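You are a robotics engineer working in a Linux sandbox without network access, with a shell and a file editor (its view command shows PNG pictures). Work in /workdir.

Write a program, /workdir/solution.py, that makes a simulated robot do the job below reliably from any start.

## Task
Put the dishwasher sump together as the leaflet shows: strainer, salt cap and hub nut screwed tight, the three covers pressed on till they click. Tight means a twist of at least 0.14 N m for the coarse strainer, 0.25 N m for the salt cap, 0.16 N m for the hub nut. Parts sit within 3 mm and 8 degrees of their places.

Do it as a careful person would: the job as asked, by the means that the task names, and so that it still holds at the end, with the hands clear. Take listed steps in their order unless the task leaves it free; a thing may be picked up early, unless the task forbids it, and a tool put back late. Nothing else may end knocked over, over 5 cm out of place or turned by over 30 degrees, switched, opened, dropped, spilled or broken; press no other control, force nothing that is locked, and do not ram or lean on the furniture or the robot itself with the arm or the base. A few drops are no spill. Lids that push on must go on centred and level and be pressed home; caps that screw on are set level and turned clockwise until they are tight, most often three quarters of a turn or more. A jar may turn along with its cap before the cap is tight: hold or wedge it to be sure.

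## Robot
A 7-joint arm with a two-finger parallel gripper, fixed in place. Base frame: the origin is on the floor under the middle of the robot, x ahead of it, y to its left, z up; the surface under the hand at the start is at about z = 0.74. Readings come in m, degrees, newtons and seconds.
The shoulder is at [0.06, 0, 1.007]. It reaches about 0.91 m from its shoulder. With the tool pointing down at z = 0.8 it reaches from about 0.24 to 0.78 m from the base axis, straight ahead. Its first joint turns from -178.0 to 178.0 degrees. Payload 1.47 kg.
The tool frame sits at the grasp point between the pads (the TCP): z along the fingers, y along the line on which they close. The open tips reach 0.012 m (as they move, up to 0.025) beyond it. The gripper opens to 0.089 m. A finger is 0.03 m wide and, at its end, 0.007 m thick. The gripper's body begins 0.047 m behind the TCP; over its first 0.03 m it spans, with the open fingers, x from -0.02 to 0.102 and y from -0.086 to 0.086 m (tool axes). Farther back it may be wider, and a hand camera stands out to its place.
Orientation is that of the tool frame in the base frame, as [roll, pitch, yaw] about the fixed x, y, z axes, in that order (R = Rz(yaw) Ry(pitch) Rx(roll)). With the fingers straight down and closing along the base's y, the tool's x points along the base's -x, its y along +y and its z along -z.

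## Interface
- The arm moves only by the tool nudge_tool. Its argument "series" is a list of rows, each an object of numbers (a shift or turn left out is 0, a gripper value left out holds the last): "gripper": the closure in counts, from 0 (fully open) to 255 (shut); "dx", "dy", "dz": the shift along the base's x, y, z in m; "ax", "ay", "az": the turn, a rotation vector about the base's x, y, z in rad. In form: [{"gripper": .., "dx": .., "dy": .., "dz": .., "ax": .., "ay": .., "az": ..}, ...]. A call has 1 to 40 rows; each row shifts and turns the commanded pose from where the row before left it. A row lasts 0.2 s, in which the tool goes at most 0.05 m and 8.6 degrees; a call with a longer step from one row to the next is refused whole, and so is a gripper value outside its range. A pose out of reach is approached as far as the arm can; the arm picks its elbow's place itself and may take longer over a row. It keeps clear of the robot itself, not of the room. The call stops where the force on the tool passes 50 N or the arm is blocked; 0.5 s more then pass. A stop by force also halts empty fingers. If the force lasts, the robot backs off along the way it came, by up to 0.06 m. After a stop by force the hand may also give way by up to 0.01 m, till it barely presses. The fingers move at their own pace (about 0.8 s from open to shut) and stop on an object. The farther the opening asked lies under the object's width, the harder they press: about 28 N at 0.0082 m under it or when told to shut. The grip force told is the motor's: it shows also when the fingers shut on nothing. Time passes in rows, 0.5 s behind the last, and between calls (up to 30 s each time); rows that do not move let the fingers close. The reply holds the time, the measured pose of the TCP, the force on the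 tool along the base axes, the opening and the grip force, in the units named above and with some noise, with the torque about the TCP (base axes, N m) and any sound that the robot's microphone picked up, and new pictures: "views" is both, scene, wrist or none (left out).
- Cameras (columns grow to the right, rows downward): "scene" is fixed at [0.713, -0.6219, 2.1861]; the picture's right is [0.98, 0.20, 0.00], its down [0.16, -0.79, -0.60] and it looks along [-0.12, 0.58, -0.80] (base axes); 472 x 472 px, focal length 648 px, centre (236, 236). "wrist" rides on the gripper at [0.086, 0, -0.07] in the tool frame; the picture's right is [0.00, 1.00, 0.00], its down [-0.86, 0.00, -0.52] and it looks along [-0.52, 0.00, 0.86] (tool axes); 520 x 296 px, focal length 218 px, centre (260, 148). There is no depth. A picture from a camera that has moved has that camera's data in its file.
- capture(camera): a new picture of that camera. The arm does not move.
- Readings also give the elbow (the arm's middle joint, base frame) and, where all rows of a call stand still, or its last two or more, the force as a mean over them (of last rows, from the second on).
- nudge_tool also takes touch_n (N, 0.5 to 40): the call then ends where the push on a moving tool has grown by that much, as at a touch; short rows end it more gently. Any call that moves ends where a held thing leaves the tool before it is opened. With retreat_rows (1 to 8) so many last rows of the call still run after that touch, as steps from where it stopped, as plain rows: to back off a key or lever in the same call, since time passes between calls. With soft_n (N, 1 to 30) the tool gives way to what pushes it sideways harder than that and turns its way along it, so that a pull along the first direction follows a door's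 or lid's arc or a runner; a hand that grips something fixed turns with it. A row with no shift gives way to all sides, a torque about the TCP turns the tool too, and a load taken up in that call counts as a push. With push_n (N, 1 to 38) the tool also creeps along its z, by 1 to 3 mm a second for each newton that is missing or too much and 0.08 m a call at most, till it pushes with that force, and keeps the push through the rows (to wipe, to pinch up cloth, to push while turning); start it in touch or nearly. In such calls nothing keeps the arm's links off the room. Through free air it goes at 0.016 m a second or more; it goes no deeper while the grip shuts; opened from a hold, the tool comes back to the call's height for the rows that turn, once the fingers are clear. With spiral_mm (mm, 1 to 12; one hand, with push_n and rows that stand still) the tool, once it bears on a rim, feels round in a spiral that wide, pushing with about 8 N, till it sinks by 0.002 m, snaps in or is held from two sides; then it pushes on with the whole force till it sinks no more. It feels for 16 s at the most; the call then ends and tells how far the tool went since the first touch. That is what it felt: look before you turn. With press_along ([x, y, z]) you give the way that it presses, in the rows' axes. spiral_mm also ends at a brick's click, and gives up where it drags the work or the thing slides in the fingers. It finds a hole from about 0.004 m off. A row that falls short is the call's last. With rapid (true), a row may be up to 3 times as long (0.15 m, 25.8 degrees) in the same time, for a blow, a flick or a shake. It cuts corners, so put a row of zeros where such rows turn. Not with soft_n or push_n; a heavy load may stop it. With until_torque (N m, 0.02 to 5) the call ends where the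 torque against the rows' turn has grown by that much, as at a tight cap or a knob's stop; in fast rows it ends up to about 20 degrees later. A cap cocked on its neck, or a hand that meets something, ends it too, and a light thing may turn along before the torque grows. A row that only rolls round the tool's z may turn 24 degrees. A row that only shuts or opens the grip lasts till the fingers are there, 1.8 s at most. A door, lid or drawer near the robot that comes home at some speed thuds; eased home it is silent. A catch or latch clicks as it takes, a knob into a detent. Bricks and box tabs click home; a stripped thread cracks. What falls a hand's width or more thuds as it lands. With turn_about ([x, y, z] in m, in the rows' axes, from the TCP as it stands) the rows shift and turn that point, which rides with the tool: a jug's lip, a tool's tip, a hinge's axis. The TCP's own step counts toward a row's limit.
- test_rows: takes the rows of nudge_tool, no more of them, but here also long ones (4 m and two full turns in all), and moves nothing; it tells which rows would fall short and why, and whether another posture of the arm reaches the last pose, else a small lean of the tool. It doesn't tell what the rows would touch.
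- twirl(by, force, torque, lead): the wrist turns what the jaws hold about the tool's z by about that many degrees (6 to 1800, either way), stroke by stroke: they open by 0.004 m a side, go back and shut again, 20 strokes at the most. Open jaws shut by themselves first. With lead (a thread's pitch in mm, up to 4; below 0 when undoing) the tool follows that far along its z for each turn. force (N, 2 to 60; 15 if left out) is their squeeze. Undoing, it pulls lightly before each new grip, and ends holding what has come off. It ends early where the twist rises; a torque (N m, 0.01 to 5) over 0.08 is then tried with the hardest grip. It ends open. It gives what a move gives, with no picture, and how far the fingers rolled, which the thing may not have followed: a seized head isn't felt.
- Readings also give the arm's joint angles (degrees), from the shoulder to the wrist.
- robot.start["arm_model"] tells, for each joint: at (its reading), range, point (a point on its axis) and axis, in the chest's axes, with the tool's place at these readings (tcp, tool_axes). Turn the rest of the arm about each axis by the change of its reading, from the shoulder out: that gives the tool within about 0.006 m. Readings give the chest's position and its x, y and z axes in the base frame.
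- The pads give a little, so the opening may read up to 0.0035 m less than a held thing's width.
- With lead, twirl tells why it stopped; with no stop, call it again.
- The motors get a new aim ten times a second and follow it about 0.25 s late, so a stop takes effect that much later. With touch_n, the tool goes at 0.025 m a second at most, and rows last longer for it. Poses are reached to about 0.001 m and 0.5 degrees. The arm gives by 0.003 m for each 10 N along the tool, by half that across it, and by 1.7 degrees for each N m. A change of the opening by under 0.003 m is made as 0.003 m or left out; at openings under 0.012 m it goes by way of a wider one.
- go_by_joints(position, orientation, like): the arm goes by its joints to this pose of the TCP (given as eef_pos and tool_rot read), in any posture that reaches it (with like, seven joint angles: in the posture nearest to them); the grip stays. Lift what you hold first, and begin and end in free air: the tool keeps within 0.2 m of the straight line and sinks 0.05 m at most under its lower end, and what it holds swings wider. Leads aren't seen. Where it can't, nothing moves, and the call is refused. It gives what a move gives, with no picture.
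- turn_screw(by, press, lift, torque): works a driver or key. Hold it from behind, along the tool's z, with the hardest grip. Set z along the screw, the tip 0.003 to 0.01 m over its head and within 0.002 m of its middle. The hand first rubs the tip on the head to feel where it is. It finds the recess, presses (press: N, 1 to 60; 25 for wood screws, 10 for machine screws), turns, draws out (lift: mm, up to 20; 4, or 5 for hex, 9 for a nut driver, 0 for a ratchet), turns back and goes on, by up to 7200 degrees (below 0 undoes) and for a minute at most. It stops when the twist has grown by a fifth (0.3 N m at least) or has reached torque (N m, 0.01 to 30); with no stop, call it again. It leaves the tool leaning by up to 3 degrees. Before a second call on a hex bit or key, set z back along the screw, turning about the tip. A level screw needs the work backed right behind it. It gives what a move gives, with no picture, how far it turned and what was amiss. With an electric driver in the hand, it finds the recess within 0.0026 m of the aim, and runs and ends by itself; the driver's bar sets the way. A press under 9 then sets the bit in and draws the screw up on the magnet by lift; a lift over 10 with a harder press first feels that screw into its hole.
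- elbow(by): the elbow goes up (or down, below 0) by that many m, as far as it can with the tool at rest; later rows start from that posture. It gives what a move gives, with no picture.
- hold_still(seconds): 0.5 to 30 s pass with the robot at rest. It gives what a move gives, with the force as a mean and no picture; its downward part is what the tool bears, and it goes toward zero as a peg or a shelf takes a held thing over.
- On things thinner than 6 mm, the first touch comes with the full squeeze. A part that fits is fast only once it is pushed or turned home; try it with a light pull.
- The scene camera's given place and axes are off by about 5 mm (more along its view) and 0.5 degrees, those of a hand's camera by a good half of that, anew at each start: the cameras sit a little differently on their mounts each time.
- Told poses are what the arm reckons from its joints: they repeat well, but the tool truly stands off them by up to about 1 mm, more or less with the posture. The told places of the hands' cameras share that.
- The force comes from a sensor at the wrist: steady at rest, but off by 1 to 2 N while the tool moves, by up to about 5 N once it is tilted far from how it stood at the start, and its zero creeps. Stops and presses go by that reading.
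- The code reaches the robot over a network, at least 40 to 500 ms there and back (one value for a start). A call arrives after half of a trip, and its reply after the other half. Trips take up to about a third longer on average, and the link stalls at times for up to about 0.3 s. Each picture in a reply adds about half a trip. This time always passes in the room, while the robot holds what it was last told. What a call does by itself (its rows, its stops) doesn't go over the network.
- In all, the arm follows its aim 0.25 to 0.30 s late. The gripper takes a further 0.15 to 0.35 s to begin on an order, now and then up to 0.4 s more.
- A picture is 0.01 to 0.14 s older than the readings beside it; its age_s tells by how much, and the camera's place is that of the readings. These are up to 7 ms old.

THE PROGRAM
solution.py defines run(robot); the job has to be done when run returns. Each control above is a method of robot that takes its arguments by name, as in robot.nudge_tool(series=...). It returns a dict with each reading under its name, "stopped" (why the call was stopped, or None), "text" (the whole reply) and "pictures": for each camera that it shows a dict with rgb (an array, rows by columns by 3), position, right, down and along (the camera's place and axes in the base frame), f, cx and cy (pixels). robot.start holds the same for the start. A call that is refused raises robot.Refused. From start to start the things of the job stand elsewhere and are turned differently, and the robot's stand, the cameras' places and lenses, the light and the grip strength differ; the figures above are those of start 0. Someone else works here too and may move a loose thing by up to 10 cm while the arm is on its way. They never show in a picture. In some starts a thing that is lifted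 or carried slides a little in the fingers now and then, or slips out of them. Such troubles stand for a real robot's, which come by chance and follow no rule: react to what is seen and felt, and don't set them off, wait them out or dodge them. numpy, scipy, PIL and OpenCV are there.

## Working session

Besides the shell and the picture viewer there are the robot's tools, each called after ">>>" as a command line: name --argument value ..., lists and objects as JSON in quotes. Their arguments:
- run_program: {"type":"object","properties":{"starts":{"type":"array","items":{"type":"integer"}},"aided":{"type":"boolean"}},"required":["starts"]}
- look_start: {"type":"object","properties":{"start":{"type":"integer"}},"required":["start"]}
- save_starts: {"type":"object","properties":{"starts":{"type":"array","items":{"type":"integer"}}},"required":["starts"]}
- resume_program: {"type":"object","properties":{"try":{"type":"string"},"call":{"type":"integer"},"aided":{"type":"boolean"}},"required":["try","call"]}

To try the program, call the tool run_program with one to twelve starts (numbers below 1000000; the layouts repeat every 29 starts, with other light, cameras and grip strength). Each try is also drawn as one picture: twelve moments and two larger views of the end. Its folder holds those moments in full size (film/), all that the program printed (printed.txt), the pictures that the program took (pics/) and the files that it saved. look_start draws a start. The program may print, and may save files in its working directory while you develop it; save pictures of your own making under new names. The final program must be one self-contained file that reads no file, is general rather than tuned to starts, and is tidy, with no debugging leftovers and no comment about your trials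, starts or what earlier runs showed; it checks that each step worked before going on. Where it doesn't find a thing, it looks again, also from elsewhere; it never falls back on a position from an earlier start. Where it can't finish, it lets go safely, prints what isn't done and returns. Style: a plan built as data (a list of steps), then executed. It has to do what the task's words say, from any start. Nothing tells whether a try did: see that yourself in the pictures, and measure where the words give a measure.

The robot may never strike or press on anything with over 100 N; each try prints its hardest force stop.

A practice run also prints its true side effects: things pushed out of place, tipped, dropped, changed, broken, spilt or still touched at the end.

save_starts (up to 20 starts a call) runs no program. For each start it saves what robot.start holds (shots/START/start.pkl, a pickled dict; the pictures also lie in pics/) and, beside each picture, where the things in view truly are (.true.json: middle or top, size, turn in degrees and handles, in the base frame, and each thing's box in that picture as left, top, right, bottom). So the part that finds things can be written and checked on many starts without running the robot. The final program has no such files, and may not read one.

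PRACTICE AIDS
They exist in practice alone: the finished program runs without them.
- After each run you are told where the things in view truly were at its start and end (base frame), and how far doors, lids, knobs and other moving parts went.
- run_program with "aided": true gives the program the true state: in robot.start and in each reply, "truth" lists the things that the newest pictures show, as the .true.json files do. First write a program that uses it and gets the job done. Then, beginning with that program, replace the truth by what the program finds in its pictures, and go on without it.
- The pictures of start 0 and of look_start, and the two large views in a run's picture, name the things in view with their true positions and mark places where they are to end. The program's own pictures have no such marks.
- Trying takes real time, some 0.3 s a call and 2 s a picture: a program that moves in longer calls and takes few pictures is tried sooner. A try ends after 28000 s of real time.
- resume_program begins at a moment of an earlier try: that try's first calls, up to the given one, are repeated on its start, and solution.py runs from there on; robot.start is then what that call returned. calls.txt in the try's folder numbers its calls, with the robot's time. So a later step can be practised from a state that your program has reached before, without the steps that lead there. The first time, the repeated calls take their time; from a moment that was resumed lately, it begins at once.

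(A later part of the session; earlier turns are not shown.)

```bash
cd /workdir && cat src/b_shapes.py src/c_parts.py
```

```text
# ------------------------------------------------------------------ shapes
# A shape gives, in its own frame, its distance to points and the edges that an eye sees of it:
# rows of point, tangent, weight and polarity (1: brighter inside a ring, -1: outside, 0: unknown).

def edge_rows(points, tangents, weight=1.0, polarity=0.0):
    n = len(points)
    return np.column_stack([points, np.broadcast_to(tangents, (n, 3)), np.full(n, weight), np.full(n, polarity)])


def ring_edges(radius, z, weight=1.0, polarity=0.0, centre=(0, 0), pitch=2.5 * MM):
    a = np.linspace(0, 2 * np.pi, max(12, int(2 * np.pi * radius / pitch)), endpoint=False)
    c, s, zero = np.cos(a), np.sin(a), np.zeros_like(a)
    points = np.column_stack([centre[0] + radius * c, centre[1] + radius * s, zero + z])
    return edge_rows(points, np.column_stack([-s, c, zero]), weight, polarity)


def line_edges(a, b, weight=1.0, polarity=0.0, pitch=2.5 * MM):
    a, b = np.asarray(a, float), np.asarray(b, float)
    n = max(1, int(np.linalg.norm(b - a) / pitch))
    return edge_rows(a + (np.arange(n)[:, None] + 0.5) / n * (b - a), unit(b - a), weight, polarity)


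def outline_edges(corners, weight=1.0, polarity=0.0, pitch=2.5 * MM):
    return np.vstack([line_edges(a, b, weight, polarity, pitch) for a, b in zip(corners, np.roll(corners, -1, 0))])


def rectangle(half_x, half_y, z):
    return np.array([[-half_x, -half_y, z], [half_x, -half_y, z], [half_x, half_y, z], [-half_x, half_y, z]])


def box_distance(points, low, high):
    d = np.maximum(np.asarray(low) - points, points - np.asarray(high))
    return np.linalg.norm(np.maximum(d, 0), axis=-1) + np.minimum(d.max(-1), 0)


class Lathe:
    """A body of revolution about z. Its profile runs from the foot, round the outside, to the top."""
    CELL, PAD = 0.25 * MM, 40 * MM
    least_tilt = 9

    def __init__(self, profile, rings=(), skin_from=0, vanes=None):
        self.profile = np.array(profile, float) * MM
        self.radius, self.height = self.profile.max(0)
        self.middle, self.foot = Z * self.height / 2, self.profile[self.profile[:, 1] == 0, 0].max()
        self.hub, self.thin, self.extent = self, bool(self.height < 6 * MM), np.hypot(self.radius, self.height / 2)
        rims = np.vstack([self.profile, np.reshape(vanes or (), (-1, 2)) * MM])
        self.hull = np.vstack([ring_edges(r, z, pitch=4 * MM)[:, :3] for r, z in rims if r > 0.4 * self.radius or not z])
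        self.rings = np.vstack([ring_edges(r * MM, z * MM, *more) for r, z, *more in rings] or [np.zeros((0, 8))])
        size = np.array([self.height + 2 * self.PAD, 2 * (self.radius + self.PAD)]) / self.CELL
        solid = np.zeros(size.astype(int), np.uint8)
        for side in (1, -1):
            corners = (self.profile * [side, 1] + [self.radius + self.PAD, self.PAD]) / self.CELL
            cv2.fillPoly(solid, [corners.round().astype(np.int32)], 1)
        self.field = (cv2.distanceTransform(1 - solid, cv2.DIST_L2, 5) - cv2.distanceTransform(solid, cv2.DIST_L2, 5)) * self.CELL
        inside = np.random.default_rng(0).uniform([-self.radius, -self.radius, skin_from * MM], [self.radius, self.radius, self.height], (1500, 3))
        self.skin = inside[Lathe.distance(self, inside) < -1.2 * MM][:20]

    def distance(self, points):
        r, z = np.hypot(points[..., 0], points[..., 1]), points[..., 2]
        row = np.clip((z + self.PAD) / self.CELL + 0.5, 0, self.field.shape[0] - 1).astype(int)
        column = np.minimum((r + self.radius + self.PAD) / self.CELL + 0.5, self.field.shape[1] - 1).astype(int)
        return np.maximum(self.field[row, column], np.maximum(r - self.radius, np.abs(z - self.height / 2) - self.height / 2))

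    def limbs(self, eye):
        """The lines along which the flanks turn away from the eye."""
        lines = [np.zeros((0, 8))]
        for (r0, z0), (r1, z1) in zip(self.profile, self.profile[1:]):
            if z1 - z0 < 5 * MM:
                continue
            cosine = (r0 + (r1 - r0) / (z1 - z0) * (eye[2] - z0)) / max(np.hypot(eye[0], eye[1]), 1e-9)
            if abs(cosine) < 1:
                for side in (1, -1):
                    a = np.arctan2(eye[1], eye[0]) + side * np.arccos(cosine)
                    out = np.array([np.cos(a), np.sin(a), 0])
                    lines.append(line_edges(r0 * out + z0 * Z, r1 * out + z1 * Z))
        return np.vstack(lines)

    def in_sight(self, points, eye):
        steps = np.array([1.5, 3, 5, 7.5, 10, 13, 16, 20, 24, 28, 33, 38, 44, 50])[:, None, None] * MM
        return self.distance(points + steps * unit(eye - points)).min(0) > -0.55 * MM

    def edges(self, eye):
        rows = np.vstack([self.rings, self.limbs(eye)])
        return rows[self.in_sight(rows[:, :3], eye)]

    def topples(self):
        """The tilts, other than upright, at which it can lie."""
        outline = np.vstack([self.profile, self.profile * [-1, 1]])
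        outline = outline[ConvexHull(outline).vertices]
        sides = np.roll(outline, -1, 0) - outline
        most = 180 if len(self.profile) > 4 else 90
        return [tilt for side in sides if np.linalg.norm(side) > 12 * MM and 45 < (tilt := heading(side) % 360) <= most]


class Ball(Lathe):
    least_tilt = 180

    def __init__(self, radius):
        super().__init__([(radius * np.sin(a), radius * (1 - np.cos(a))) for a in np.linspace(0, np.pi, 13)])

    def edges(self, eye):
        away = np.linalg.norm(eye - self.middle)
        rows = ring_edges(self.radius * np.sqrt(1 - (self.radius / away) ** 2), self.radius ** 2 / away, pitch=1.5 * MM)
        R = swing(Z, unit(eye - self.middle))
        return np.column_stack([rows[:, :3] @ R.T + self.middle, rows[:, 3:6] @ R.T, rows[:, 6:]])


class Winged(Lathe):
    """A hub with two tapered wings along x; a wing is (root x, half width, tip x, half width, bottom, top)."""
    least_tilt = 2.5

    def __init__(self, profile, rings, wing):
        super().__init__(profile, rings)
        self.wing = x0, w0, x1, w1, bottom, top = np.array(wing, float) * MM
        lines = [line_edges([i * x0, j * w0, top], [i * x1, j * w1, top], pitch=5 * MM) for i in (1, -1) for j in (1, -1)]
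        for i in (1, -1):
            tip = ring_edges(w1, top, centre=(i * x1, 0))
            lines.append(tip[i * tip[:, 0] > x1])
        self.outline, self.hub, self.extent = np.vstack(lines), Lathe(profile, rings), x1 + w1
        self.hull = np.vstack([self.hull, self.outline[:, :3], self.outline[:, :3] - Z * (top - bottom)])
        self.skin = grid(np.linspace(x0, x1, 5), [-5 * MM, 5 * MM], [top])
        self.skin = np.vstack([self.skin, self.skin * [-1, 1, 1]])

    def distance(self, points):
        x0, w0, x1, w1, bottom, top = self.wing
        x = np.abs(points[..., 0])
        flat = np.hypot(x - np.clip(x, x0, x1), points[..., 1]) - np.interp(x, [x0, x1], [w0, w1])
        wing = np.maximum(flat, np.maximum(bottom - points[..., 2], points[..., 2] - top))
        return np.minimum(super().distance(points), np.maximum(wing, 0.6 * x0 - x))

    def edges(self, eye):
        return np.vstack([super().edges(eye), self.outline])


class Board:
    HALF, THICK = (0.12, 0.14), 0.012

    def distance(self, points):
        return box_distance(points, [-self.HALF[0], -self.HALF[1], -0.02], [*self.HALF, self.THICK])

    def edges(self, eye):
        return outline_edges(rectangle(*self.HALF, self.THICK), pitch=10 * MM)


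class Leaflet:
    """A card that leans back on its stand; the origin is in the middle of its lower edge."""
    HALF, DEPTH, HEIGHT, LEAN = 0.21, 0.193, 0.265, 28.0

    def distance(self, points):
        face = turn(X, -self.LEAN) @ -Y
        return np.maximum(box_distance(points, [-self.HALF, 0, 0], [self.HALF, self.DEPTH, self.HEIGHT]), points @ face)

    def edges(self, eye):
        top = np.array([0, np.tan(np.radians(self.LEAN)), 1]) * self.HEIGHT
        corners = np.array([-self.HALF * X, self.HALF * X, self.HALF * X + top, -self.HALF * X + top])
        return outline_edges(corners, polarity=1, pitch=10 * MM)


class Sump:
    """The plate with its collars and its tower; the origin is on the table under its middle."""
    HALF, PLATE = (0.15, 0.105), 0.038
    SEATS = {"filter": (-100, -50), "pump": (0, -58), "salt": (100, -50), "valve": (-100, 60), "float": (100, 60), "tower": (0, 35)}
    COLLARS = {"filter": (28.5, 26, 13), "pump": (23.8, 21.5, 6), "salt": (21.5, 18.7, 15.2), "valve": (13.2, 10.7, 8), "float": (21.9, 19.7, 6)}
    PINS = {"pump": 21, "float": 30}
    TOWER = [(0, 0), (20, 0), (15, 63.5), (8, 63.5), (8, 88), (6, 94), (5, 104), (0, 104)]

    def __init__(self):
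        self.covered = set()
        self.posts = [(name, Lathe([(i, 0), (o, 0), (o, h), (i, h)])) for name, (o, i, h) in self.COLLARS.items()]
        self.posts += [(name, Lathe([(0, 0), (3, 0), (3, h), (0, h)])) for name, h in self.PINS.items()]
        self.posts.append(("tower", Lathe(self.TOWER)))

    def seat(self, name):
        return np.array([*self.SEATS[name], 0]) * MM + Z * self.PLATE

    def distance(self, points):
        d = box_distance(points, [-self.HALF[0], -self.HALF[1], 0], [*self.HALF, self.PLATE])
        near = d < 0.15
        close = points[near]
        d[near] = np.min([d[near]] + [post.distance(close - self.seat(name)) for name, post in self.posts], 0)
        return d

    def edges(self, eye):
        rows = [np.zeros((0, 8))]
        for name, (outer, inner, height) in self.COLLARS.items():
            if name not in self.covered:
                x, y, z = self.seat(name) + Z * height * MM
                rows += [ring_edges(outer * MM, z, 1, 1, (x, y), 4 * MM), ring_edges(inner * MM, z, 1, -1, (x, y), 4 * MM)]
        return np.vstack(rows)


# ------------------------------------------------------------------ the parts

@dataclass(frozen=True)
class Paint:
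    """A range of colours: from a pale to a rich tint, each as (warm, green), and of brightness against the sump's."""
    pale: tuple
    rich: tuple
    spread: float
    darkest: float = 0.15
    brightest: float = 9.0

    def likeness(self, colour):
        along, tint = np.float32(self.rich) - np.float32(self.pale), colour[..., 1:] - np.float32(self.pale)
        off = tint - np.clip(tint @ along / (along @ along), 0, 1)[..., None] * along
        bright = np.minimum(colour[..., 0] / self.darkest, self.brightest / colour[..., 0])
        return np.exp(-(off[..., 0] ** 2 + off[..., 1] ** 2) / self.spread ** 2) * np.clip(4 * bright - 3, 0, 1)


@dataclass(eq=False)
class Part:
    """Its bands are where the fingers may take it, as (radius, from z, to z); they close by squeeze under its width."""
    name: str
    shape: Lathe
    paint: Paint
    bands: list
    squeeze: float = 10


def tube(outer, inner, height):
    rings = [(outer - 0.2, height), (outer, 0.5, 0.6), (inner, height - 0.2), (inner, 0.6, 0.4)]
    return Lathe([(inner, 0), (outer, 0), (outer, height), (inner, height)], rings)


def cap(outer, height, foot=0.6, **more):
    return Lathe([(0, 0), (outer, 0), (outer, height), (0, height)], [(outer - 0.4, height - 0.1), (outer - 0.3, 0.6, foot)], **more)


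WOOD = Paint((0.42, 0), (0.7, 0), 0.05, 0.5)
IMPELLER = Part("pump impeller",
                Lathe([(4.4, 0), (20, 0), (20, 2.7), (8.4, 2.7), (8.4, 24), (4.4, 24)],
                      [(20, 0.5, 0.5), (19.9, 2.7, 0.6), (8.4, 24, 2), (4.4, 23.5, 3)], vanes=(19.5, 13)),
                Paint((0.04, 0), (0.28, 0), 0.04, 0.55), [(8.4, 13, 24)])
FLOAT = Part("flood float", tube(18, 4.3, 22), Paint((0.95, -0.02), (1.9, -0.04), 0.12), [(18, 0, 22)])
BALL = Part("valve ball", Ball(10), Paint((0.75, 0.17), (1.8, 0.41), 0.09), [(10, 9, 11)])
PUMP_COVER = Part("pump cover", cap(28.5, 31), Paint((0, 0), (0.4, 0), 0.07, 0.05, 0.8), [(28.5, 0, 31)])
DOME = Part("float dome", cap(26.7, 40, 0.25, skin_from=36), Paint((0, 0.033), (0.19, -0.001), 0.018, 0.8), [(26.5, 8, 40)])
VALVE_CAP = Part("valve cap", cap(18, 28), Paint((0.55, -0.3), (1.4, -0.78), 0.14), [(18, 0, 28)])
SEAL = Part("salt cap seal", tube(28, 22.3, 4), Paint((0, 0), (0.7, 0), 0.08, 0.05, 0.7), [(28, 0, 4)], squeeze=3)
MESH = Part("mesh filter", tube(25, 21.3, 38), Paint((0, 0), (0.27, 0), 0.05, 0.25, 1.5), [(25, 8, 38)])
SALT_CAP = Part("salt cap", cap(28, 22), Paint((-0.02, 0.18), (-0.04, 0.6), 0.11), [(28, 0, 22)])
STRAINER = Part("coarse strainer",
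                Lathe([(0, 0), (20.5, 0), (20.5, 38), (25, 38), (25, 42), (16.7, 42), (16.7, 56), (0, 56)],
                      [(20.4, 0.3), (16, 0), (24.9, 38, 0.6), (24.8, 41.7), (16.4, 55.8), (16.7, 42, 0.3)]),
                Paint((-0.22, 0.19), (-0.9, 0.72), 0.14, 0.05), [(16.7, 42, 56), (20.5, 0, 38)])
BEARING = Part("bearing ring", tube(19, 9, 5), Paint((0, 0), (0.2, 0), 0.04, 1.6), [(19, 0, 5)])
SPRAY_ARM = Part("spray arm", Winged([(9, 0), (22, 0), (22, 18), (9, 18)], [(21.9, 17.8, 0.6), (9, 17.9, 2)], (22, 16.3, 118, 10, 6, 15.5)),
                 Paint((-0.04, 0), (0.035, 0), 0.025, 0.9), [(22, 0, 18)])
WASHER = Part("thrust washer", tube(15, 8.4, 3), Paint((0.7, 0.11), (2.1, 0.4), 0.07), [(15, 0, 3)])
NUT = Part("hub nut", cap(18, 20), Paint((-0.3, 0.04), (-1.0, 0.12), 0.11), [(18, 0, 20)])
#DEV PARTS = [IMPELLER, FLOAT, BALL, PUMP_COVER, DOME, VALVE_CAP, SEAL, MESH, SALT_CAP, STRAINER, BEARING, SPRAY_ARM, WASHER, NUT]
```

```bash
cd /workdir && cat src/d_vision.py src/e_arm.py
```

```text
# ------------------------------------------------------------------ pictures

def tip_reach(opening):
    """How far the fingertips stand beyond the TCP: they swing on links 55 mm long."""
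    return np.sqrt(0.055 ** 2 - (opening / 2 - 0.009) ** 2) - 0.030


def finger_blocks(opening):
    """The corners of four convex blocks that hold the fingers and their links, in the tool frame."""
    tip, blocks = tip_reach(opening), []
    for side in (1, -1):
        for rows in (((0, 0, 7, 15), (-14, 0, 10.5, 15), (-45, 0, 14, 15)), ((-42, 0, 16, 15), (-55, 0, 23, 16), (-85, -10, 30, 16))):
            blocks.append(np.array([[i * half * MM, side * (opening / 2 + y * MM), tip + z * MM]
                                    for z, inner, outer, half in rows for y in (inner, outer) for i in (1, -1)]))
    return blocks


@dataclass
class Optics:
    """What is learnt about a camera: its true seat in its told frame, and how it shows the sump's grey."""
    seat: Pose = field(default_factory=lambda: Pose(np.zeros(3)))
    grey: np.ndarray = field(default_factory=lambda: np.full(3, 75.0))


class View:
    """A picture with its camera."""
    OPPONENT = np.array([[1 / 3, 1 / 3, 1 / 3], [0.799, 0.122, -0.921], [-0.602, 0.993, -0.391]], np.float32)

    def __init__(self, picture, optics, tool=None, opening=None):
        self.optics, self.tool = optics, tool
        self.told = Pose(np.array(picture["position"], float), np.column_stack([picture[k] for k in ("right", "down", "along")]))
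        self.f, self.centre = picture["f"], np.array([picture["cx"], picture["cy"]]) - 0.5
        self.rgb = cv2.GaussianBlur(np.asarray(picture["rgb"], np.float32), (0, 0), 0.6)
        balanced = ((self.rgb + 2) / (optics.grey + 2)).astype(np.float32)
        self.signal = balanced @ self.OPPONENT.T * np.float32([1, 1.2, 2])
        self.colour = np.dstack([self.signal[..., 0], np.log(cv2.GaussianBlur(balanced, (0, 0), 0.7)) @ self.OPPONENT[1:].T])
        self.open = np.zeros(self.rgb.shape[:2], np.uint8)
        self.open[3:-3, 3:-3] = 1
        self.maps, self.seated = {}, (None, None)
        if tool is not None:
            for block in finger_blocks(opening):
                self.cover(tool.out(block))

    @property
    def camera(self):
        if self.seated[0] is not self.optics.seat:
            self.seated = self.optics.seat, self.told @ self.optics.seat
        return self.seated[1]

    def pixels(self, local):
        return local[..., :2] / np.maximum(local[..., 2:], 0.01) * self.f + self.centre

    def project(self, points):
        return self.pixels(self.camera.into(points))

    def cover(self, points):
        """Rules out the part of the picture that the convex hull of these points hides."""
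        hull = cv2.convexHull(self.project(points).round().astype(np.int32))
        cv2.fillConvexPoly(self.open, hull, 0)
        cv2.polylines(self.open, [hull], True, 0, 7)
        self.maps = {}

    def look_up(self, image, uv):
        column = np.clip(uv[..., 0] + 0.5, 0, image.shape[1] - 1).astype(np.intp)
        return image[np.clip(uv[..., 1] + 0.5, 0, image.shape[0] - 1).astype(np.intp), column]

    def shows(self, points):
        return self.look_up(self.open, self.project(points)) > 0

    def grain(self, blur):
        """Per pixel: cosine and sine of twice the edge's direction, times how distinct the edge is; and 1 if in sight."""
        if blur not in self.maps:
            soft = cv2.GaussianBlur(self.signal, (0, 0), 0.6)
            gy, gx = np.gradient(soft, axis=(0, 1)) / (soft[..., :1] + 0.27)
            power = (gx * gx + gy * gy).sum(2) + 0.014 ** 2
            maps = np.dstack([(gx * gx - gy * gy).sum(2) / power, (2 * gx * gy).sum(2) / power, np.ones_like(power)])
            self.maps[blur] = (cv2.GaussianBlur(maps, (0, 0), blur) if blur else maps) * self.open[..., None]
        return self.maps[blur]

    def likeness(self, paint):
        """Per pixel: how well its colour suits the paint; and 1 if in sight."""
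        if paint not in self.maps:
            self.maps[paint] = np.dstack([paint.likeness(self.colour) * self.open, self.open]).astype(np.float16)
        return self.maps[paint]

    def trace(self, shape, pose):
        """The shape's edges here: points in the camera's frame, normals in the picture, weights and polarities."""
        camera = self.camera
        rows = shape.edges(pose.into(camera.p))
        local = camera.into(pose.out(rows[:, :3]))
        along = self.pixels(local + 1e-4 * rows[:, 3:6] @ (camera.R.T @ pose.R).T) - self.pixels(local)
        return local, unit(along[:, ::-1] * [-1, 1]), rows[:, 6], rows[:, 7]

    def nearest_edges(self, uv, normals, polarity, reach):
        """For each point, the distance along its normal to the likeliest edge, and that edge's contrast."""
        t = span(reach + 1, 0.5)
        at = (uv[:, None] + t[:, None] * normals[:, None]).astype(np.float32)
        line = cv2.remap(self.signal, at[..., 0], at[..., 1], cv2.INTER_CUBIC, borderMode=cv2.BORDER_REPLICATE)
        change, t = line[:, 2:] - line[:, :-2], t[1:-1]
        slope = np.where(polarity[:, None] == 0, np.linalg.norm(change, axis=2), -polarity[:, None] * change[..., 0])
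        before, here, after = slope[:, :-2], slope[:, 1:-1], slope[:, 2:]
        contrast = np.where((here >= before) & (here > after), np.maximum(here, 0), 0) / (line[..., 0].mean(1)[:, None] + 0.27)
        best = np.argmax(np.sqrt(contrast) * np.exp(-(t[1:-1] / reach) ** 2), 1)
        pick = np.arange(len(uv)), best
        finer = 0.5 * (before[pick] - after[pick]) / np.minimum(before[pick] - 2 * here[pick] + after[pick], -1e-6)
        return t[1:-1][best] + 0.5 * np.clip(finer, -1, 1), contrast[pick]


def facing(views, point, most):
    """The views that show the point best."""
    near = [view for view in views if view.camera.into(point)[2] > 0.03 and view.shows(point + 0.02 * grid([-1, 1], [-1, 1], [0])).sum() > 1]
    return sorted(near, key=lambda view: np.linalg.norm(view.camera.p - point))[:most]


def match(views, shape, pose, shifts, play=0.0):
    """How well the shape's edges show in the views (up to 1), for each shift of its pose, give or take play."""
    total, seen, whole = np.zeros(len(shifts)), np.zeros(len(shifts)), 1e-9
    for view in views:
        local, normals, weight, _ = view.trace(shape, pose)
        if len(local):
            local, (nx, ny), weight = (a[..., ::1 + len(local) // 64] for a in (local.T, normals.T, weight))
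            blur = min(4, round(2 * play * view.f / max(local[2].mean(), 0.05)) / 2)
            found = view.look_up(view.grain(blur), view.pixels(np.float32(local.T) + np.float32(shifts @ view.camera.R)[:, None]))
            total += (found[..., 0] @ (weight * (nx * nx - ny * ny)) + found[..., 1] @ (weight * 2 * nx * ny)) * np.sqrt(1 + (blur / 2.5) ** 2)
            seen += found[..., 2] @ weight
            whole = max(whole, weight.sum())
    return total / np.maximum(seen, 0.8 * np.clip(len(views), 1, 2) * whole)


def tinted(views, paint, points, shifts):
    """The share of the points that show the paint in the views, for each shift of them."""
    found = np.zeros((len(shifts), 2))
    for view in views:
        camera = view.camera
        uv = view.pixels(np.float32(camera.into(points)) + np.float32(shifts @ camera.R)[:, None])
        found += view.look_up(view.likeness(paint), uv).mean(1, dtype=np.float32)
    return found[:, 0] / np.maximum(found[:, 1], 0.5)


def search(views, shape, poses, shifts, play=0.0):
    """The best shift of each pose, as (match, pose), the best first."""
    found = []
    for pose in poses:
        score = match(views, shape, pose, shifts, play)
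        found.append((float(score.max()), pose.shifted(shifts[score.argmax()])))
    return sorted(found, key=lambda item: -item[0])


def edge_equations(view, shape, pose, pivot, reach):
    """Offsets to the picture's edges in pixels, their weights, and how they change as the shape
    shifts and turns about the pivot (base axes) or the camera does (its own axes)."""
    local, normals, weight, polarity = view.trace(shape, pose)
    keep = view.look_up(view.open, view.pixels(local)) > 0
    if not keep.any():
        return np.zeros(0), np.zeros(0), np.zeros((0, 12))
    local, normals, weight, polarity = local[keep], normals[keep], weight[keep], polarity[keep]
    offset, contrast = view.nearest_edges(view.pixels(local), normals, polarity, reach)
    slope = view.f / local[:, 2:] * np.column_stack([normals, -(normals * local[:, :2]).sum(1) / local[:, 2]])
    camera = view.camera
    pull = slope @ camera.R.T
    rows = np.hstack([pull, np.cross(camera.out(local) - pivot, pull), -slope, -np.cross(local, slope)])
    return offset, weight * contrast ** 2 / (contrast ** 2 + 0.025 ** 2), rows


def fit(views, shape, start, leeway, axes=np.eye(3), reaches=(4, 3, 2, 2, 1.5, 1.5), optics=None):
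    """Moves the shape from its start onto the pictures' edges. The leeway is how far it may be off, in
    mm along and degrees about the given axes. With optics, the camera's seat is fitted as well."""
    sigma = np.concatenate([np.multiply(leeway[:3], MM), np.radians(leeway[3:]), [3 * MM] * 3, np.radians([0.4] * 3)])
    n = 12 if optics else 6
    frame = np.kron(np.eye(4), axes)
    frame[6:, 6:] = np.eye(6)
    middle = getattr(shape, "middle", np.zeros(3))
    pose, state = start, np.zeros(12)
    if optics:
        state[6:] = np.concatenate([optics.seat.p, rotation_vector(optics.seat.R)])
    for reach in reaches if views else ():
        offset, weight, rows = (np.concatenate(a) for a in zip(*(edge_equations(v, shape, pose, pose.out(middle), reach) for v in views)))
        rows, step, stiffness = (rows @ frame)[:, :n], np.zeros(n), 1 / np.maximum(sigma[:n], 1e-7) ** 2
        for _ in range(4):
            w = weight / (1 + ((offset - rows @ step) / (0.3 * reach)) ** 2)
            step = np.linalg.solve((rows.T * w) @ rows + np.diag(stiffness), (rows.T * w) @ offset - stiffness * state[:n])
        state[:n] += step
        R = spin(axes @ state[3:6]) @ start.R
        pose = Pose(start.out(middle) + axes @ state[:3] - R @ middle, R)
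        if optics:
            optics.seat = Pose(state[6:9].copy(), spin(state[9:]))
    return pose


def agreement(views, shape, pose):
    """The share of the shape's edges that lie on an edge in the views."""
    hits, seen, whole = 0.0, 0.0, 1e-9
    for view in views:
        local, normals, weight, polarity = view.trace(shape, pose)
        uv = view.pixels(local)
        if len(uv):
            offset, contrast = view.nearest_edges(uv, normals, polarity, 2)
            grain = view.look_up(view.grain(0), uv + offset[:, None] * normals)
            nx, ny = normals.T
            aligned = grain[:, 0] * (nx * nx - ny * ny) + grain[:, 1] * 2 * nx * ny
            hits += weight @ (np.exp(-(offset / 1.1) ** 2) * (contrast > 0) * np.clip(1.3 * aligned, 0, 1))
            seen += weight @ grain[:, 2]
            whole = max(whole, weight.sum())
    return hits / max(seen, 0.5 * whole)


# ------------------------------------------------------------------ the arm

class Chain:
    """The arm's joints, from the model that the robot gives of itself."""

    def __init__(self, start):
        model = start["arm_model"]
        chest = Pose(np.array(start["chest position"], float), np.array(start["chest axes"], float).T)
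        self.rest, self.points, self.axes = np.array(model["at"]), chest.out(model["point"]), unit(np.array(model["axis"]) @ chest.R.T)
        self.tool = told_pose(start)
        self.limits = np.array(model["range"], float).T + np.outer([1, -1], [5, 5, 25, 5, 25, 8, 25])
        self.shoulder, elbow, wrist = self.points[[1, 3, 5]]
        self.stretch = np.linalg.norm(elbow - self.shoulder) + np.linalg.norm(wrist - elbow)
        behind = self.tool.into(wrist)
        self.wrist_back, self.wrist_side = -behind[2], np.hypot(behind[0], behind[1])

    def bearing(self, point):
        return heading(point - self.shoulder)

    def outward(self, points):
        return unit((points - self.shoulder) * [1, 1, 0])

    def radius(self, points):
        return np.linalg.norm((points - self.shoulder)[..., :2], axis=-1)

    def slack(self, p, z):
        """How much farther the arm could stretch with the TCP at p and the fingers along z; below 0 is out of reach."""
        out = self.outward(p - self.wrist_back * z)
        wrist = p - self.wrist_back * z - self.wrist_side * unit(out - (out * z).sum(-1, keepdims=True) * z)
        return np.minimum(self.stretch - 0.006 - np.linalg.norm(wrist - self.shoulder, axis=-1), self.radius(wrist) - 0.14)

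    def within_reach(self, pose):
        """The pose, drawn in or pushed out till the arm reaches it with ease."""
        out, shifts = self.outward(pose.p), span(0.3, 0.005)
        fine = self.slack(pose.p + shifts[:, None] * out, pose.axis) > 0.004
        fine &= self.radius(pose.p) + shifts > 0.25
        return pose.shifted(out * shifts[np.argmin(np.abs(shifts) + ~fine)])

    def forward(self, angles):
        """The tool's pose, and each joint's place and axis."""
        moved, points, axes = Pose(np.zeros(3)), [], []
        for point, axis, change in zip(self.points, self.axes, angles - self.rest):
            points.append(moved.out(point))
            axes.append(moved.R @ axis)
            R = turn(axis, change)
            moved = moved @ Pose(point - R @ point, R)
        return moved @ self.tool, np.array(points), np.array(axes)

    def roll(self, p, R):
        """The last joint's angle in the plain posture, roughly."""
        x, z = R[..., 0], R[..., 2]
        level, out = x + x[..., 2:] / np.maximum(1 - z[..., 2:], 1e-6) * (z - Z), self.outward(p - self.wrist_back * z)
        return wrap(np.degrees(np.arctan2(out[..., 1], out[..., 0]) - np.arctan2(level[..., 1], level[..., 0])))

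    def solve(self, pose, angles=None):
        """Joint angles for the pose with the elbow up, or None."""
        if angles is None:
            angles = np.array([self.bearing(pose.p - self.wrist_back * pose.axis), 15, 0, 100, 0, 70, self.roll(pose.p, pose.R)])
        for k in range(60):
            tool, points, axes = self.forward(angles)
            error = np.concatenate([pose.p - tool.p, 0.2 * rotation_vector(pose.R @ tool.R.T)])
            if k > 25 and np.linalg.norm(error) < 0.3 * MM:
                return angles
            J = np.vstack([np.cross(axes, tool.p - points).T, 0.2 * axes.T])
            pull = -np.radians(angles) * [0, 0, 0.3, 0, 0.06, 0, 0.02] * (k < 20)
            step = pull + J.T @ np.linalg.solve(J @ J.T + 5e-5 * np.eye(6), error - J @ pull)
            angles = np.clip(angles + np.degrees(step) / max(1, np.abs(step).max() / 0.3), *self.limits)
        return None

    def spheres(self, angles):
        """Balls (x, y, z, radius) that hold the forearm and the wrist."""
        _, points, _ = self.forward(angles)
        centres = [points[3] + (points[5] - points[3]) * t for t in (0.5, 0.7, 0.85, 1)] + [(points[5] + points[6]) / 2]
        return np.column_stack([centres, np.full(5, 0.055)])


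def told_pose(reply):
    return Pose(np.array(reply["eef_pos"], float), Rotation.from_euler("xyz", reply["tool_rot"], degrees=True).as_matrix())


def straight(start, end, step):
    turned = rotation_vector(end.R @ start.R.T)
    n = int(max(1, np.ceil(np.linalg.norm(end.p - start.p) / step), np.ceil(np.degrees(np.linalg.norm(turned)) / 7.5)))
    return [Pose(start.p + (end.p - start.p) * k / n, spin(turned * k / n) @ start.R) for k in range(1, n + 1)]


class Arm:
    """The robot's controls, in terms of poses of the tool."""
    FULL = 0.0888
    EYE = np.array([0.087, 0, -0.071])
    GAZE = unit(np.array([-0.517, 0, 0.856]))

    def __init__(self, robot):
        self.robot, self.chain, self.optics = robot, Chain(robot.start), Optics()
        self.note(robot.start)
        self.aim, self.asked = self.pose, self.opening

    def note(self, reply):
        self.reply, self.pose, self.joints = reply, told_pose(reply), np.array(reply["joint angles"], float)
        self.force = np.array(reply.get("mean force", reply["contact_force"]), float)
        self.opening, self.grip, self.stopped = reply["gripper_width"], reply["grasp_force"], reply["stopped"]
        return reply

    def view(self, camera="wrist"):
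        """The picture that came with the last reply, or else a new one."""
        if camera not in self.reply.get("pictures", {}):
            self.send([{}], self.aim, views=camera)
        picture = self.reply["pictures"][camera]
        return View(picture, self.optics, self.pose, self.opening) if camera == "wrist" else View(picture, Optics())

    def send(self, rows, goal, **options):
        """Runs the rows, and tells whether they led to the goal."""
        self.note(self.robot.nudge_tool(series=rows, **options))
        there = np.linalg.norm(self.pose.p - goal.p) < 4 * MM and twist_between(self.pose, goal) < 3 and not self.stopped
        self.aim = goal if there and "push_n" not in options else self.pose
        return there

    def follow(self, poses, opening=None, step=0.045, look=False, **options):
        """Goes through the poses in straight lines, and tells whether it got to the last one."""
        path = [self.aim]
        for pose in poses:
            path += straight(path[-1], pose, step)
        rows = [dict(zip(("dx", "dy", "dz", "ax", "ay", "az"), map(float, [*(b.p - a.p), *rotation_vector(b.R @ a.R.T)])))
                for a, b in zip(path, path[1:])]
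        if opening is not None:
            rows[0]["gripper"] = self.counts(opening)
        while len(rows) > 38:
            if not self.send(rows[:38], path[38], **options):
                return False
            rows, path = rows[38:], path[38:]
        return self.send(rows + [{}, {}], path[-1], **options, **({"views": "wrist"} if look else {}))

    def swing(self, pose, angles):
        """Goes to the pose by the joints, and tells whether it got there."""
        orientation = Rotation.from_matrix(pose.R).as_euler("xyz", degrees=True).tolist()
        try:
            self.note(self.robot.go_by_joints(position=pose.p.tolist(), orientation=orientation, like=angles.tolist()))
        except self.robot.Refused:
            return False
        self.aim = self.pose if self.stopped else pose
        return not self.stopped

    def counts(self, opening):
        self.asked = opening
        return int(np.clip(round((0.0893 - opening) / 0.000352), 0, 255))

    def fingers(self, opening):
        self.send([{"gripper": self.counts(opening)}, {}, {}], self.aim)

    def gazing(self, point, distance, yaw, lean=0.0, raised=0.0):
        """A pose from which the hand camera sees the point at this distance, raised degrees above the picture's middle."""
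        R = tool_axes(yaw, lean)
        return self.chain.within_reach(Pose(point - R @ (self.EYE + distance * turn(Y, raised) @ self.GAZE), R))
```

```bash
cd /workdir && cat src/f_bench.py src/g_world.py src/h_grips.py
```

```text
# ------------------------------------------------------------------ finding the furniture

def rectangles_in(inside, around, half, step):
    """Where a map of likeness shows a rectangle, as (score, row, column, yaw), the best first."""
    size = 2 * round(0.24 / step) + 1
    scores = []
    for yaw in range(0, 180, 5):
        d = (np.abs(flat_grid(0.24, step) @ turn(Z, yaw))[:, :2] - half).max(1).reshape(size, size)
        core, rim = (m / m.sum() for m in (d < 0, (d > 0.005) & (d < 0.04)))
        scores.append(cv2.filter2D(inside, -1, core - rim) + cv2.filter2D(around, -1, rim))
    best, yaws = np.max(scores, 0), 5 * np.argmax(scores, 0)
    peaks = np.argwhere(best == ndimage.maximum_filter(best, round(0.2 / step)))
    return sorted(((best[i, j], i, j, yaws[i, j]) for i, j in peaks), reverse=True)


def plate_guesses(view, chain):
    """Places where the scene picture shows a grey plate of the sump's size, the likeliest first."""
    points = flat_grid(0.9, 0.01).reshape(181, 181, 3) + [*chain.shoulder[:2], TABLE + Sump.PLATE]
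    light = view.rgb.mean(2) + 4
    tint = np.log(view.rgb + 4) - np.log(light)[..., None]
    colourful = np.linalg.norm(tint - np.median(tint[light > np.percentile(light, 60)], 0), axis=2)
    light /= np.percentile(light, 75)
    grey = np.interp(colourful, [0.23, 0.33], [1, 0]) * np.interp(light, [0.25, 0.35, 0.7, 0.85], [0, 1, 1, 0])
    grey, pale = (view.look_up(m * view.open, view.project(points)) for m in (grey, np.interp(light, [0.65, 0.85], [0, 0.3])))
    found = [points[i, j] for score, i, j, _ in rectangles_in(grey, pale, Sump.HALF, 0.01) if score > 0.25]
    return [point for point in found if 0.35 < chain.radius(point) < 0.75][:3]


def sump_in(view, sump, near):
    """The sump's pose in a picture from above, or None."""
    poses = [Pose(np.array([near[0], near[1], TABLE]), turn(Z, yaw)) for yaw in range(0, 360, 4)]
    rough = search([view], sump, poses, flat_grid(0.15, 0.005), play=2 * MM)
    fits = [fit([view], sump, pose, (10, 10, 3, 0, 0, 4)) for _, pose in rough[:10]]
    best = max(fits, key=lambda pose: agreement([view], sump, pose))
    return best if agreement([view], sump, best) > 0.5 else None


def boards_in(views, near):
    """The poses of the two boards."""
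    points = flat_grid(0.8, 0.008) + [near[0], near[1], TABLE + Board.THICK]
    wood = tinted(views, WOOD, np.zeros((1, 3)), points).reshape(201, 201)
    poses = []
    for score, i, j, yaw in rectangles_in(wood, 0 * wood, Board.HALF, 0.008)[:2]:
        if score > 0.3:
            start = Pose(points[201 * i + j] - Z * Board.THICK, np.eye(3))
            _, pose = search(views, Board(), [Pose(start.p, turn(Z, yaw + more)) for more in span(6, 1)], flat_grid(0.02, 0.002), 1.5 * MM)[0]
            poses.append(fit(views, Board(), pose, (4, 4, 0, 0, 0, 2), reaches=(3, 2, 2, 1.5)))
    return poses


def leaflet_in(views, sump_pose):
    """The pose of the leaflet, which stands behind the sump."""
    poses = [sump_pose @ Pose(0.2 * Y, turn(Z, yaw)) for yaw in span(12, 1.5)]
    rough = search(views, Leaflet(), poses, flat_grid(0.07, 0.004), 2 * MM)
    fits = [fit(views, Leaflet(), pose, (8, 8, 2, 1, 0, 2)) for _, pose in rough[:4]]
    return max(fits, key=lambda pose: agreement(views, Leaflet(), pose))

# ------------------------------------------------------------------ what is where

class Bench:
    """The things on the table, as far as they are known."""
    PEG = 0.009

    def __init__(self, sump, sump_pose, boards, leaflet):
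        self.sump, self.sump_pose, self.boards, self.leaflet = sump, sump_pose, boards, leaflet
        self.poses = {}

    def seat(self, name):
        return self.sump_pose @ Pose(self.sump.seat(name))

    def to_surfaces(self, points):
        """How far the points are from the table, the boards and the sump."""
        d = np.minimum(points[..., 2] - TABLE, self.sump.distance(self.sump_pose.into(points)))
        for pose in self.boards:
            d = np.minimum(d, Board().distance(pose.into(points)))
        return d

    def to_things(self, points, but=None):
        """How far the points are from the leaflet and from all parts but one."""
        d = Leaflet().distance(self.leaflet.into(points)) - 3 * MM
        low, high = points.reshape(-1, 3).min(0), points.reshape(-1, 3).max(0)
        for part, pose in self.poses.items():
            if part is not but and box_distance(pose.out(part.shape.middle), low, high) < part.shape.extent + 0.08:
                d = np.minimum(d, part.shape.distance(pose.into(points)))
        return d

    def room(self, balls, but=None):
        """The least gap between the balls (x, y, z, radius) and anything."""
        return (np.minimum(self.to_surfaces(balls[..., :3]), self.to_things(balls[..., :3], but)) - balls[..., 3]).min(-1)

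    def off_board(self, points):
        """The level way from the nearest board to each point."""
        ways = []
        for board in self.boards:
            local = board.into(points) * [1, 1, 0]
            ways.append((local - np.clip(local, [-Board.HALF[0], -Board.HALF[1], 0], [*Board.HALF, 0])) @ board.R.T)
        return np.take_along_axis(np.array(ways), np.linalg.norm(ways, axis=-1).argmin(0)[None, ..., None], 0)[0]

    def ground(self, points):
        return TABLE + Board.THICK * (np.abs(self.off_board(points)).sum(-1) == 0)

    def standing(self, shape, points):
        """How the shape stands with its foot over each point: flat, or propped on a board's edge. Gives the
        foot's place and the tilt as a rotation vector."""
        way = self.off_board(points)
        gap, tilt = np.linalg.norm(way, axis=1), 0.3
        for _ in range(3):
            tilt = np.arcsin(Board.THICK / np.maximum(shape.foot + gap / np.cos(tilt), 1.4 * Board.THICK))
        tilt *= (gap > 0) & (gap < shape.foot - MM)
        return np.column_stack([points[:, :2], self.ground(points) + shape.foot * np.sin(tilt)]), np.cross(Z, unit(way)) * tilt[:, None]

    def settled(self, shape, pose):
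        """The pose, raised or lowered till the shape rests on the table or a board."""
        hull = pose.out(shape.hull)
        return pose.shifted(Z * (self.ground(hull) - hull[:, 2]).max())

    def merit(self, part, views, pose):
        """How well the part in this pose explains the views, from 0 to 1."""
        tint = tinted(views, part.paint, pose.out(part.shape.skin), np.zeros((1, 3)))[0]
        return agreement(views, part.shape, pose) * np.sqrt(min(1.0, tint / 0.7))

    def refined(self, part, views, pose):
        """The resting pose near this one that fits the views best, as (merit, pose)."""
        shape, views = part.shape, facing(views, pose.out(part.shape.middle), 5)
        free = fit(views, shape, pose, (5, 5, 3, 7, 7, 5))
        middle, level = free.out(shape.middle), swing(free.axis, Z) @ free.R
        floors = [TABLE, TABLE + Board.THICK] + [TABLE + Board.THICK + self.PEG] * shape.thin
        poses = [fit(views, shape, Pose(np.array([*middle[:2], floor]), level), (5, 5, 0.2, 0, 0, 5), reaches=(3, 2, 1.5, 1.5))
                 for floor in floors if free.tilt < max(9, shape.least_tilt) and abs(middle[2] - shape.middle[2] - floor) < 5.5 * MM]
        found = [(self.merit(part, views, flat), flat) for flat in poses]
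        if free.tilt > shape.least_tilt or not found:
            afloat = abs(self.settled(shape, free).p[2] - free.p[2]) > 6 * MM
            found.append((self.merit(part, views, free) - 0.03 - 0.1 * afloat, free))
        return max(found, key=lambda item: item[0])

    def spots(self, part, views, points, step):
        """Rough poses of the part standing over the points, the likeliest first."""
        shape = part.shape
        feet, tilts = self.standing(shape, points)
        if shape.thin:
            pegs = feet[feet[:, 2] == TABLE + Board.THICK] + Z * self.PEG
            feet, tilts = np.vstack([feet, pegs]), np.vstack([tilts, 0 * pegs])
        middles = feet + shape.middle
        free = np.minimum(self.to_things(middles, part), self.sump.distance(self.sump_pose.into(middles))) > min(0.5 * shape.radius, shape.height)
        feet, tilts = feet[free], tilts[free]
        _, group = np.unique(np.column_stack([np.floor(feet[:, :2] / 0.06), np.round(tilts / 0.17)]), axis=0, return_inverse=True)
        found = []
        for k in range(group.max(initial=-1) + 1):
            pose = Pose(feet[group == k].mean(0), spin(tilts[group == k].mean(0)))
            shifts, near = feet[group == k] - pose.p, facing(views, pose.p, 4)
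            tint = tinted(near, part.paint, pose.out(shape.hub.skin), shifts)
            if tint.max() > 0.25:
                shifts, tint = shifts[tint > 0.25], np.minimum(tint[tint > 0.25], 0.7)
                score = match(near, shape.hub, pose, shifts, step / 3) + 0.6 * tint
                found.append((score.max(), pose.shifted(shifts[score.argmax()])))
        best = []
        for _, pose in sorted(found, key=lambda item: -item[0]):
            if all(np.linalg.norm(pose.p - other.p) > 8 * MM for other in best):
                best.append(pose)
        return best

    def other_ways(self, part, views, pose, step):
        """Rough poses of the part at this spot that are not plain standing: turned, or toppled."""
        shape, views = part.shape, facing(views, pose.p, 4)
        if shape.hub is not shape:
            poses = [Pose(pose.p, turn(Z, yaw) @ turn(Y, slope) @ turn(X, roll)) for yaw in range(0, 180, 3) for slope, roll in ((0, 0), (6, 0), (-6, 0))]
            return [pose for _, pose in search(views, shape, poses, grid(span(0.004, 0.002), span(0.004, 0.002), span(0.004, 0.004)), step / 3)[:3]]
        middle, found = pose.out(shape.middle), []
        for tilt in shape.topples():
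            turns = [turn(Z, yaw) @ turn(Y, tilt) for yaw in range(0, 360 if tilt < 180 else 1, 12)]
            poses = [self.settled(shape, Pose(middle - R @ shape.middle, R)) for R in turns]
            found += search(views, shape, poses, grid(span(0.021, step), span(0.021, step), [-0.008, -0.004, 0]), step / 3)[:2]
        return [pose for _, pose in found]

    def locate(self, part, views, points, step):
        """The part's likeliest pose over the points, as (merit, pose)."""
        spots = self.spots(part, views, points, step)
        found = [(0.0, None)] + [self.refined(part, views, pose) for pose in spots[:6] if part.shape.hub is part.shape]
        for spot in spots[:6 if part.shape.hub is not part.shape else 2]:
            if max(item[0] for item in found) < 0.8:
                found += [(merit - 0.05, pose) for merit, pose in (self.refined(part, views, way) for way in self.other_ways(part, views, spot, step))]
        return max(found, key=lambda item: item[0])

# ------------------------------------------------------------------ choosing grips

def hand_balls(opening):
    """Balls (x, y, z, radius) that outline the hand, in the tool frame."""
    tip, half = tip_reach(opening) / MM, opening / 2 / MM
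    finger = [(x, half + y, tip + z, 0) for z, thick in ((0, 7), (-6, 8.5), (-14, 10.5), (-28, 12), (-44, 14))
              for y in (0, thick) for x in (-15, -7.5, 0, 7.5, 15)]
    side = np.array(finger + [(0, half + 11, tip - 56, 17), (0, 0.7 * half + 35, -68, 20), (0, 28, -67, 20), (0, 22, -100, 34)])
    middle = [(0, 0, -67, 20), (0, 0, -135, 48), (0, 0, -175, 45), (0, 0, -215, 45), (92, 0, -82, 24), (60, 0, -108, 20), (-45, 0, -105, 27)]
    return np.vstack([side, side * [1, -1, 1, 1], middle]) * MM


def placed(balls, p, R):
    """The balls in each of the frames with origins p and axes R."""
    centres = balls[:, :3] @ np.swapaxes(R, -1, -2) + p[..., None, :]
    return np.concatenate([centres, np.broadcast_to(balls[:, 3:], centres.shape[:-1] + (1,))], -1)


@dataclass
class Hold:
    """A way to hold a part: its pose in the tool frame, its width there, and how poor a way it is."""
    pose: Pose
    width: float
    cost: float = 0.0


@dataclass
class Reach:
    """Where the tool is, and how far open, to take a part or let it go."""
    tool: Pose
    opening: float
    cost: float


@cache
def holds_of(part):
    """The ways to hold the part with the fingers closing across its axis, the best first."""
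    found = []
    for band in part.bands:
        radius, low, high = np.multiply(band, MM)
        tip, line = tip_reach(2 * radius), np.linspace(low, high, 25)[:, None] * Z
        body = hand_balls(2 * radius)
        body = body[body[:, 3] > 0]
        for pitch, depth, aside in grid(span(180, 7.5)[1:], [-4, -1, 1, 2.5, 4, 6, 8, 11, 14], span(12, 4)):
            R = turn(Y, pitch) @ tool_axes(0)
            pose = Pose(np.array([aside * MM, 0, tip - depth * MM]) - R[:, 2] * (low + high) / 2, R)
            x, _, z = pose.out(line).T
            pressed = np.clip((tip - z) / (4 * MM), 0, 1) * (z > tip - 30 * MM) * np.clip((14 * MM - abs(x)) / (3 * MM), 0, 1)
            share = min(1.0, pressed.mean() * (high - low) / min(high - low, 18 * MM))
            hx, hy, hz = pose.out(part.shape.hub.hull).T
            in_the_way = ((abs(hy) > radius + 0.4 * MM) & (abs(hx) < 16 * MM) & (hz < tip + 1.2 * MM)).any()
            if share > 0.3 and not in_the_way and (part.shape.distance(pose.into(body[:, :3])) - body[:, 3]).min() > 5 * MM:
                off_centre = pressed @ x / pressed.sum() / (9 * MM)
                found.append(Hold(pose, 2 * radius, min(abs(pitch), 60) ** 2 / 1200 + abs(pitch) / 60 + 4 * (1 - share) ** 2 + off_centre ** 2))
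    return sorted(found, key=lambda hold: hold.cost)


class Planner:
    """Finds holds with which the arm reaches a part both where it lies and where it is to go."""

    def __init__(self, chain, bench):
        self.chain, self.bench = chain, bench

    @staticmethod
    def as_it_lies(part, pose):
        """The part's pose turned about its own axis in all ways that the fingers can take, as (cost, pose).
        Fingers that close askew on the spray arm's hub turn it a little."""
        if part.shape.hub is part.shape:
            return [(0.0, pose @ Pose(np.zeros(3), turn(Z, yaw))) for yaw in span(180, 7.5)[1:]]
        return [(abs(skew) / 20 + max(0, abs(skew) - 10) / 4, pose @ Pose(np.zeros(3), turn(Z, yaw + skew))) for yaw in (0, 180) for skew in span(45, 5)]

    def reach(self, part, hold, rests, lying=None, limit=np.inf):
        """The best Reach for the hold on the part in one of the rests, which are (cost, pose); or None."""
        back = hold.pose.inverse()
        cost, R = np.array([cost for cost, _ in rests]), np.array([pose.R for _, pose in rests])
        p, R = np.array([pose.p for _, pose in rests]) + R @ back.p, R @ back.R
        slack, roll = self.chain.slack(p, R[..., 2]), abs(self.chain.roll(p, R))
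        cost = cost + (roll / 130) ** 2 + np.clip(1 - slack / 0.015, 0, 1) + np.clip(R[:, 2, 2] + 0.7, 0, 1) * 6
        keep = (slack > 0) & (roll < 145) & (R[:, 2, 2] < -0.35) & (cost < limit)
        if not keep.any():
            return None
        p, R, cost = p[keep], R[keep], cost[keep]
        winged = lying is not None and part.shape.hub is not part.shape
        found = []
        for spare, extra in ((0.044, 0.0), (0.014, 0.1)) if winged else ((0.014, 0.0), (0.007, 0.7)):
            opening = min(hold.width + spare, Arm.FULL)
            shut, wide = hand_balls(hold.width), hand_balls(opening)
            balls = placed(np.vstack([shut, wide] + [wide - [0, 0, back, 0] for back in (0.015, 0.04)]), p, R)
            surfaces = (self.bench.to_surfaces(balls[..., :3]) - np.where(balls[..., 3] > 0, balls[..., 3] + 4 * MM, 0)).min(1)
            things = (self.bench.to_things(balls[..., :3], part) - balls[..., 3]).min(1)
            if winged:
                things = np.minimum(things, (part.shape.distance(lying.into(balls[:, len(shut):, :3])) - balls[:, len(shut):, 3]).min(1) + 3 * MM)
            total = cost + extra + 2 * np.clip(1 - surfaces / (4 * MM), 0, 1) ** 2 + 3 * np.clip(1 - things / (12 * MM), 0, 1) ** 2
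            found += [Reach(Pose(p[k], R[k]), opening, total[k]) for k in np.flatnonzero((surfaces > 0.5 * MM) & (things > MM) & (total < limit))]
        for reach in sorted(found, key=lambda reach: reach.cost)[:4]:
            angles = self.chain.solve(reach.tool)
            if angles is not None and self.bench.room(self.chain.spheres(angles), part) > 0.01:
                return reach
        return None

    def transfer(self, part, pose, rests):
        """The best way to take the part from its pose to one of the rests, as (Hold, Reach), or None."""
        best, limit, lies = None, np.inf, self.as_it_lies(part, pose)
        for hold in holds_of(part):
            take = hold.cost < limit and self.reach(part, hold, lies, pose, limit - hold.cost)
            give = take and self.reach(part, hold, rests, None, limit - hold.cost - take.cost)
            if give:
                best, limit = (hold, take), hold.cost + take.cost + give.cost - 0.1
        return best
```

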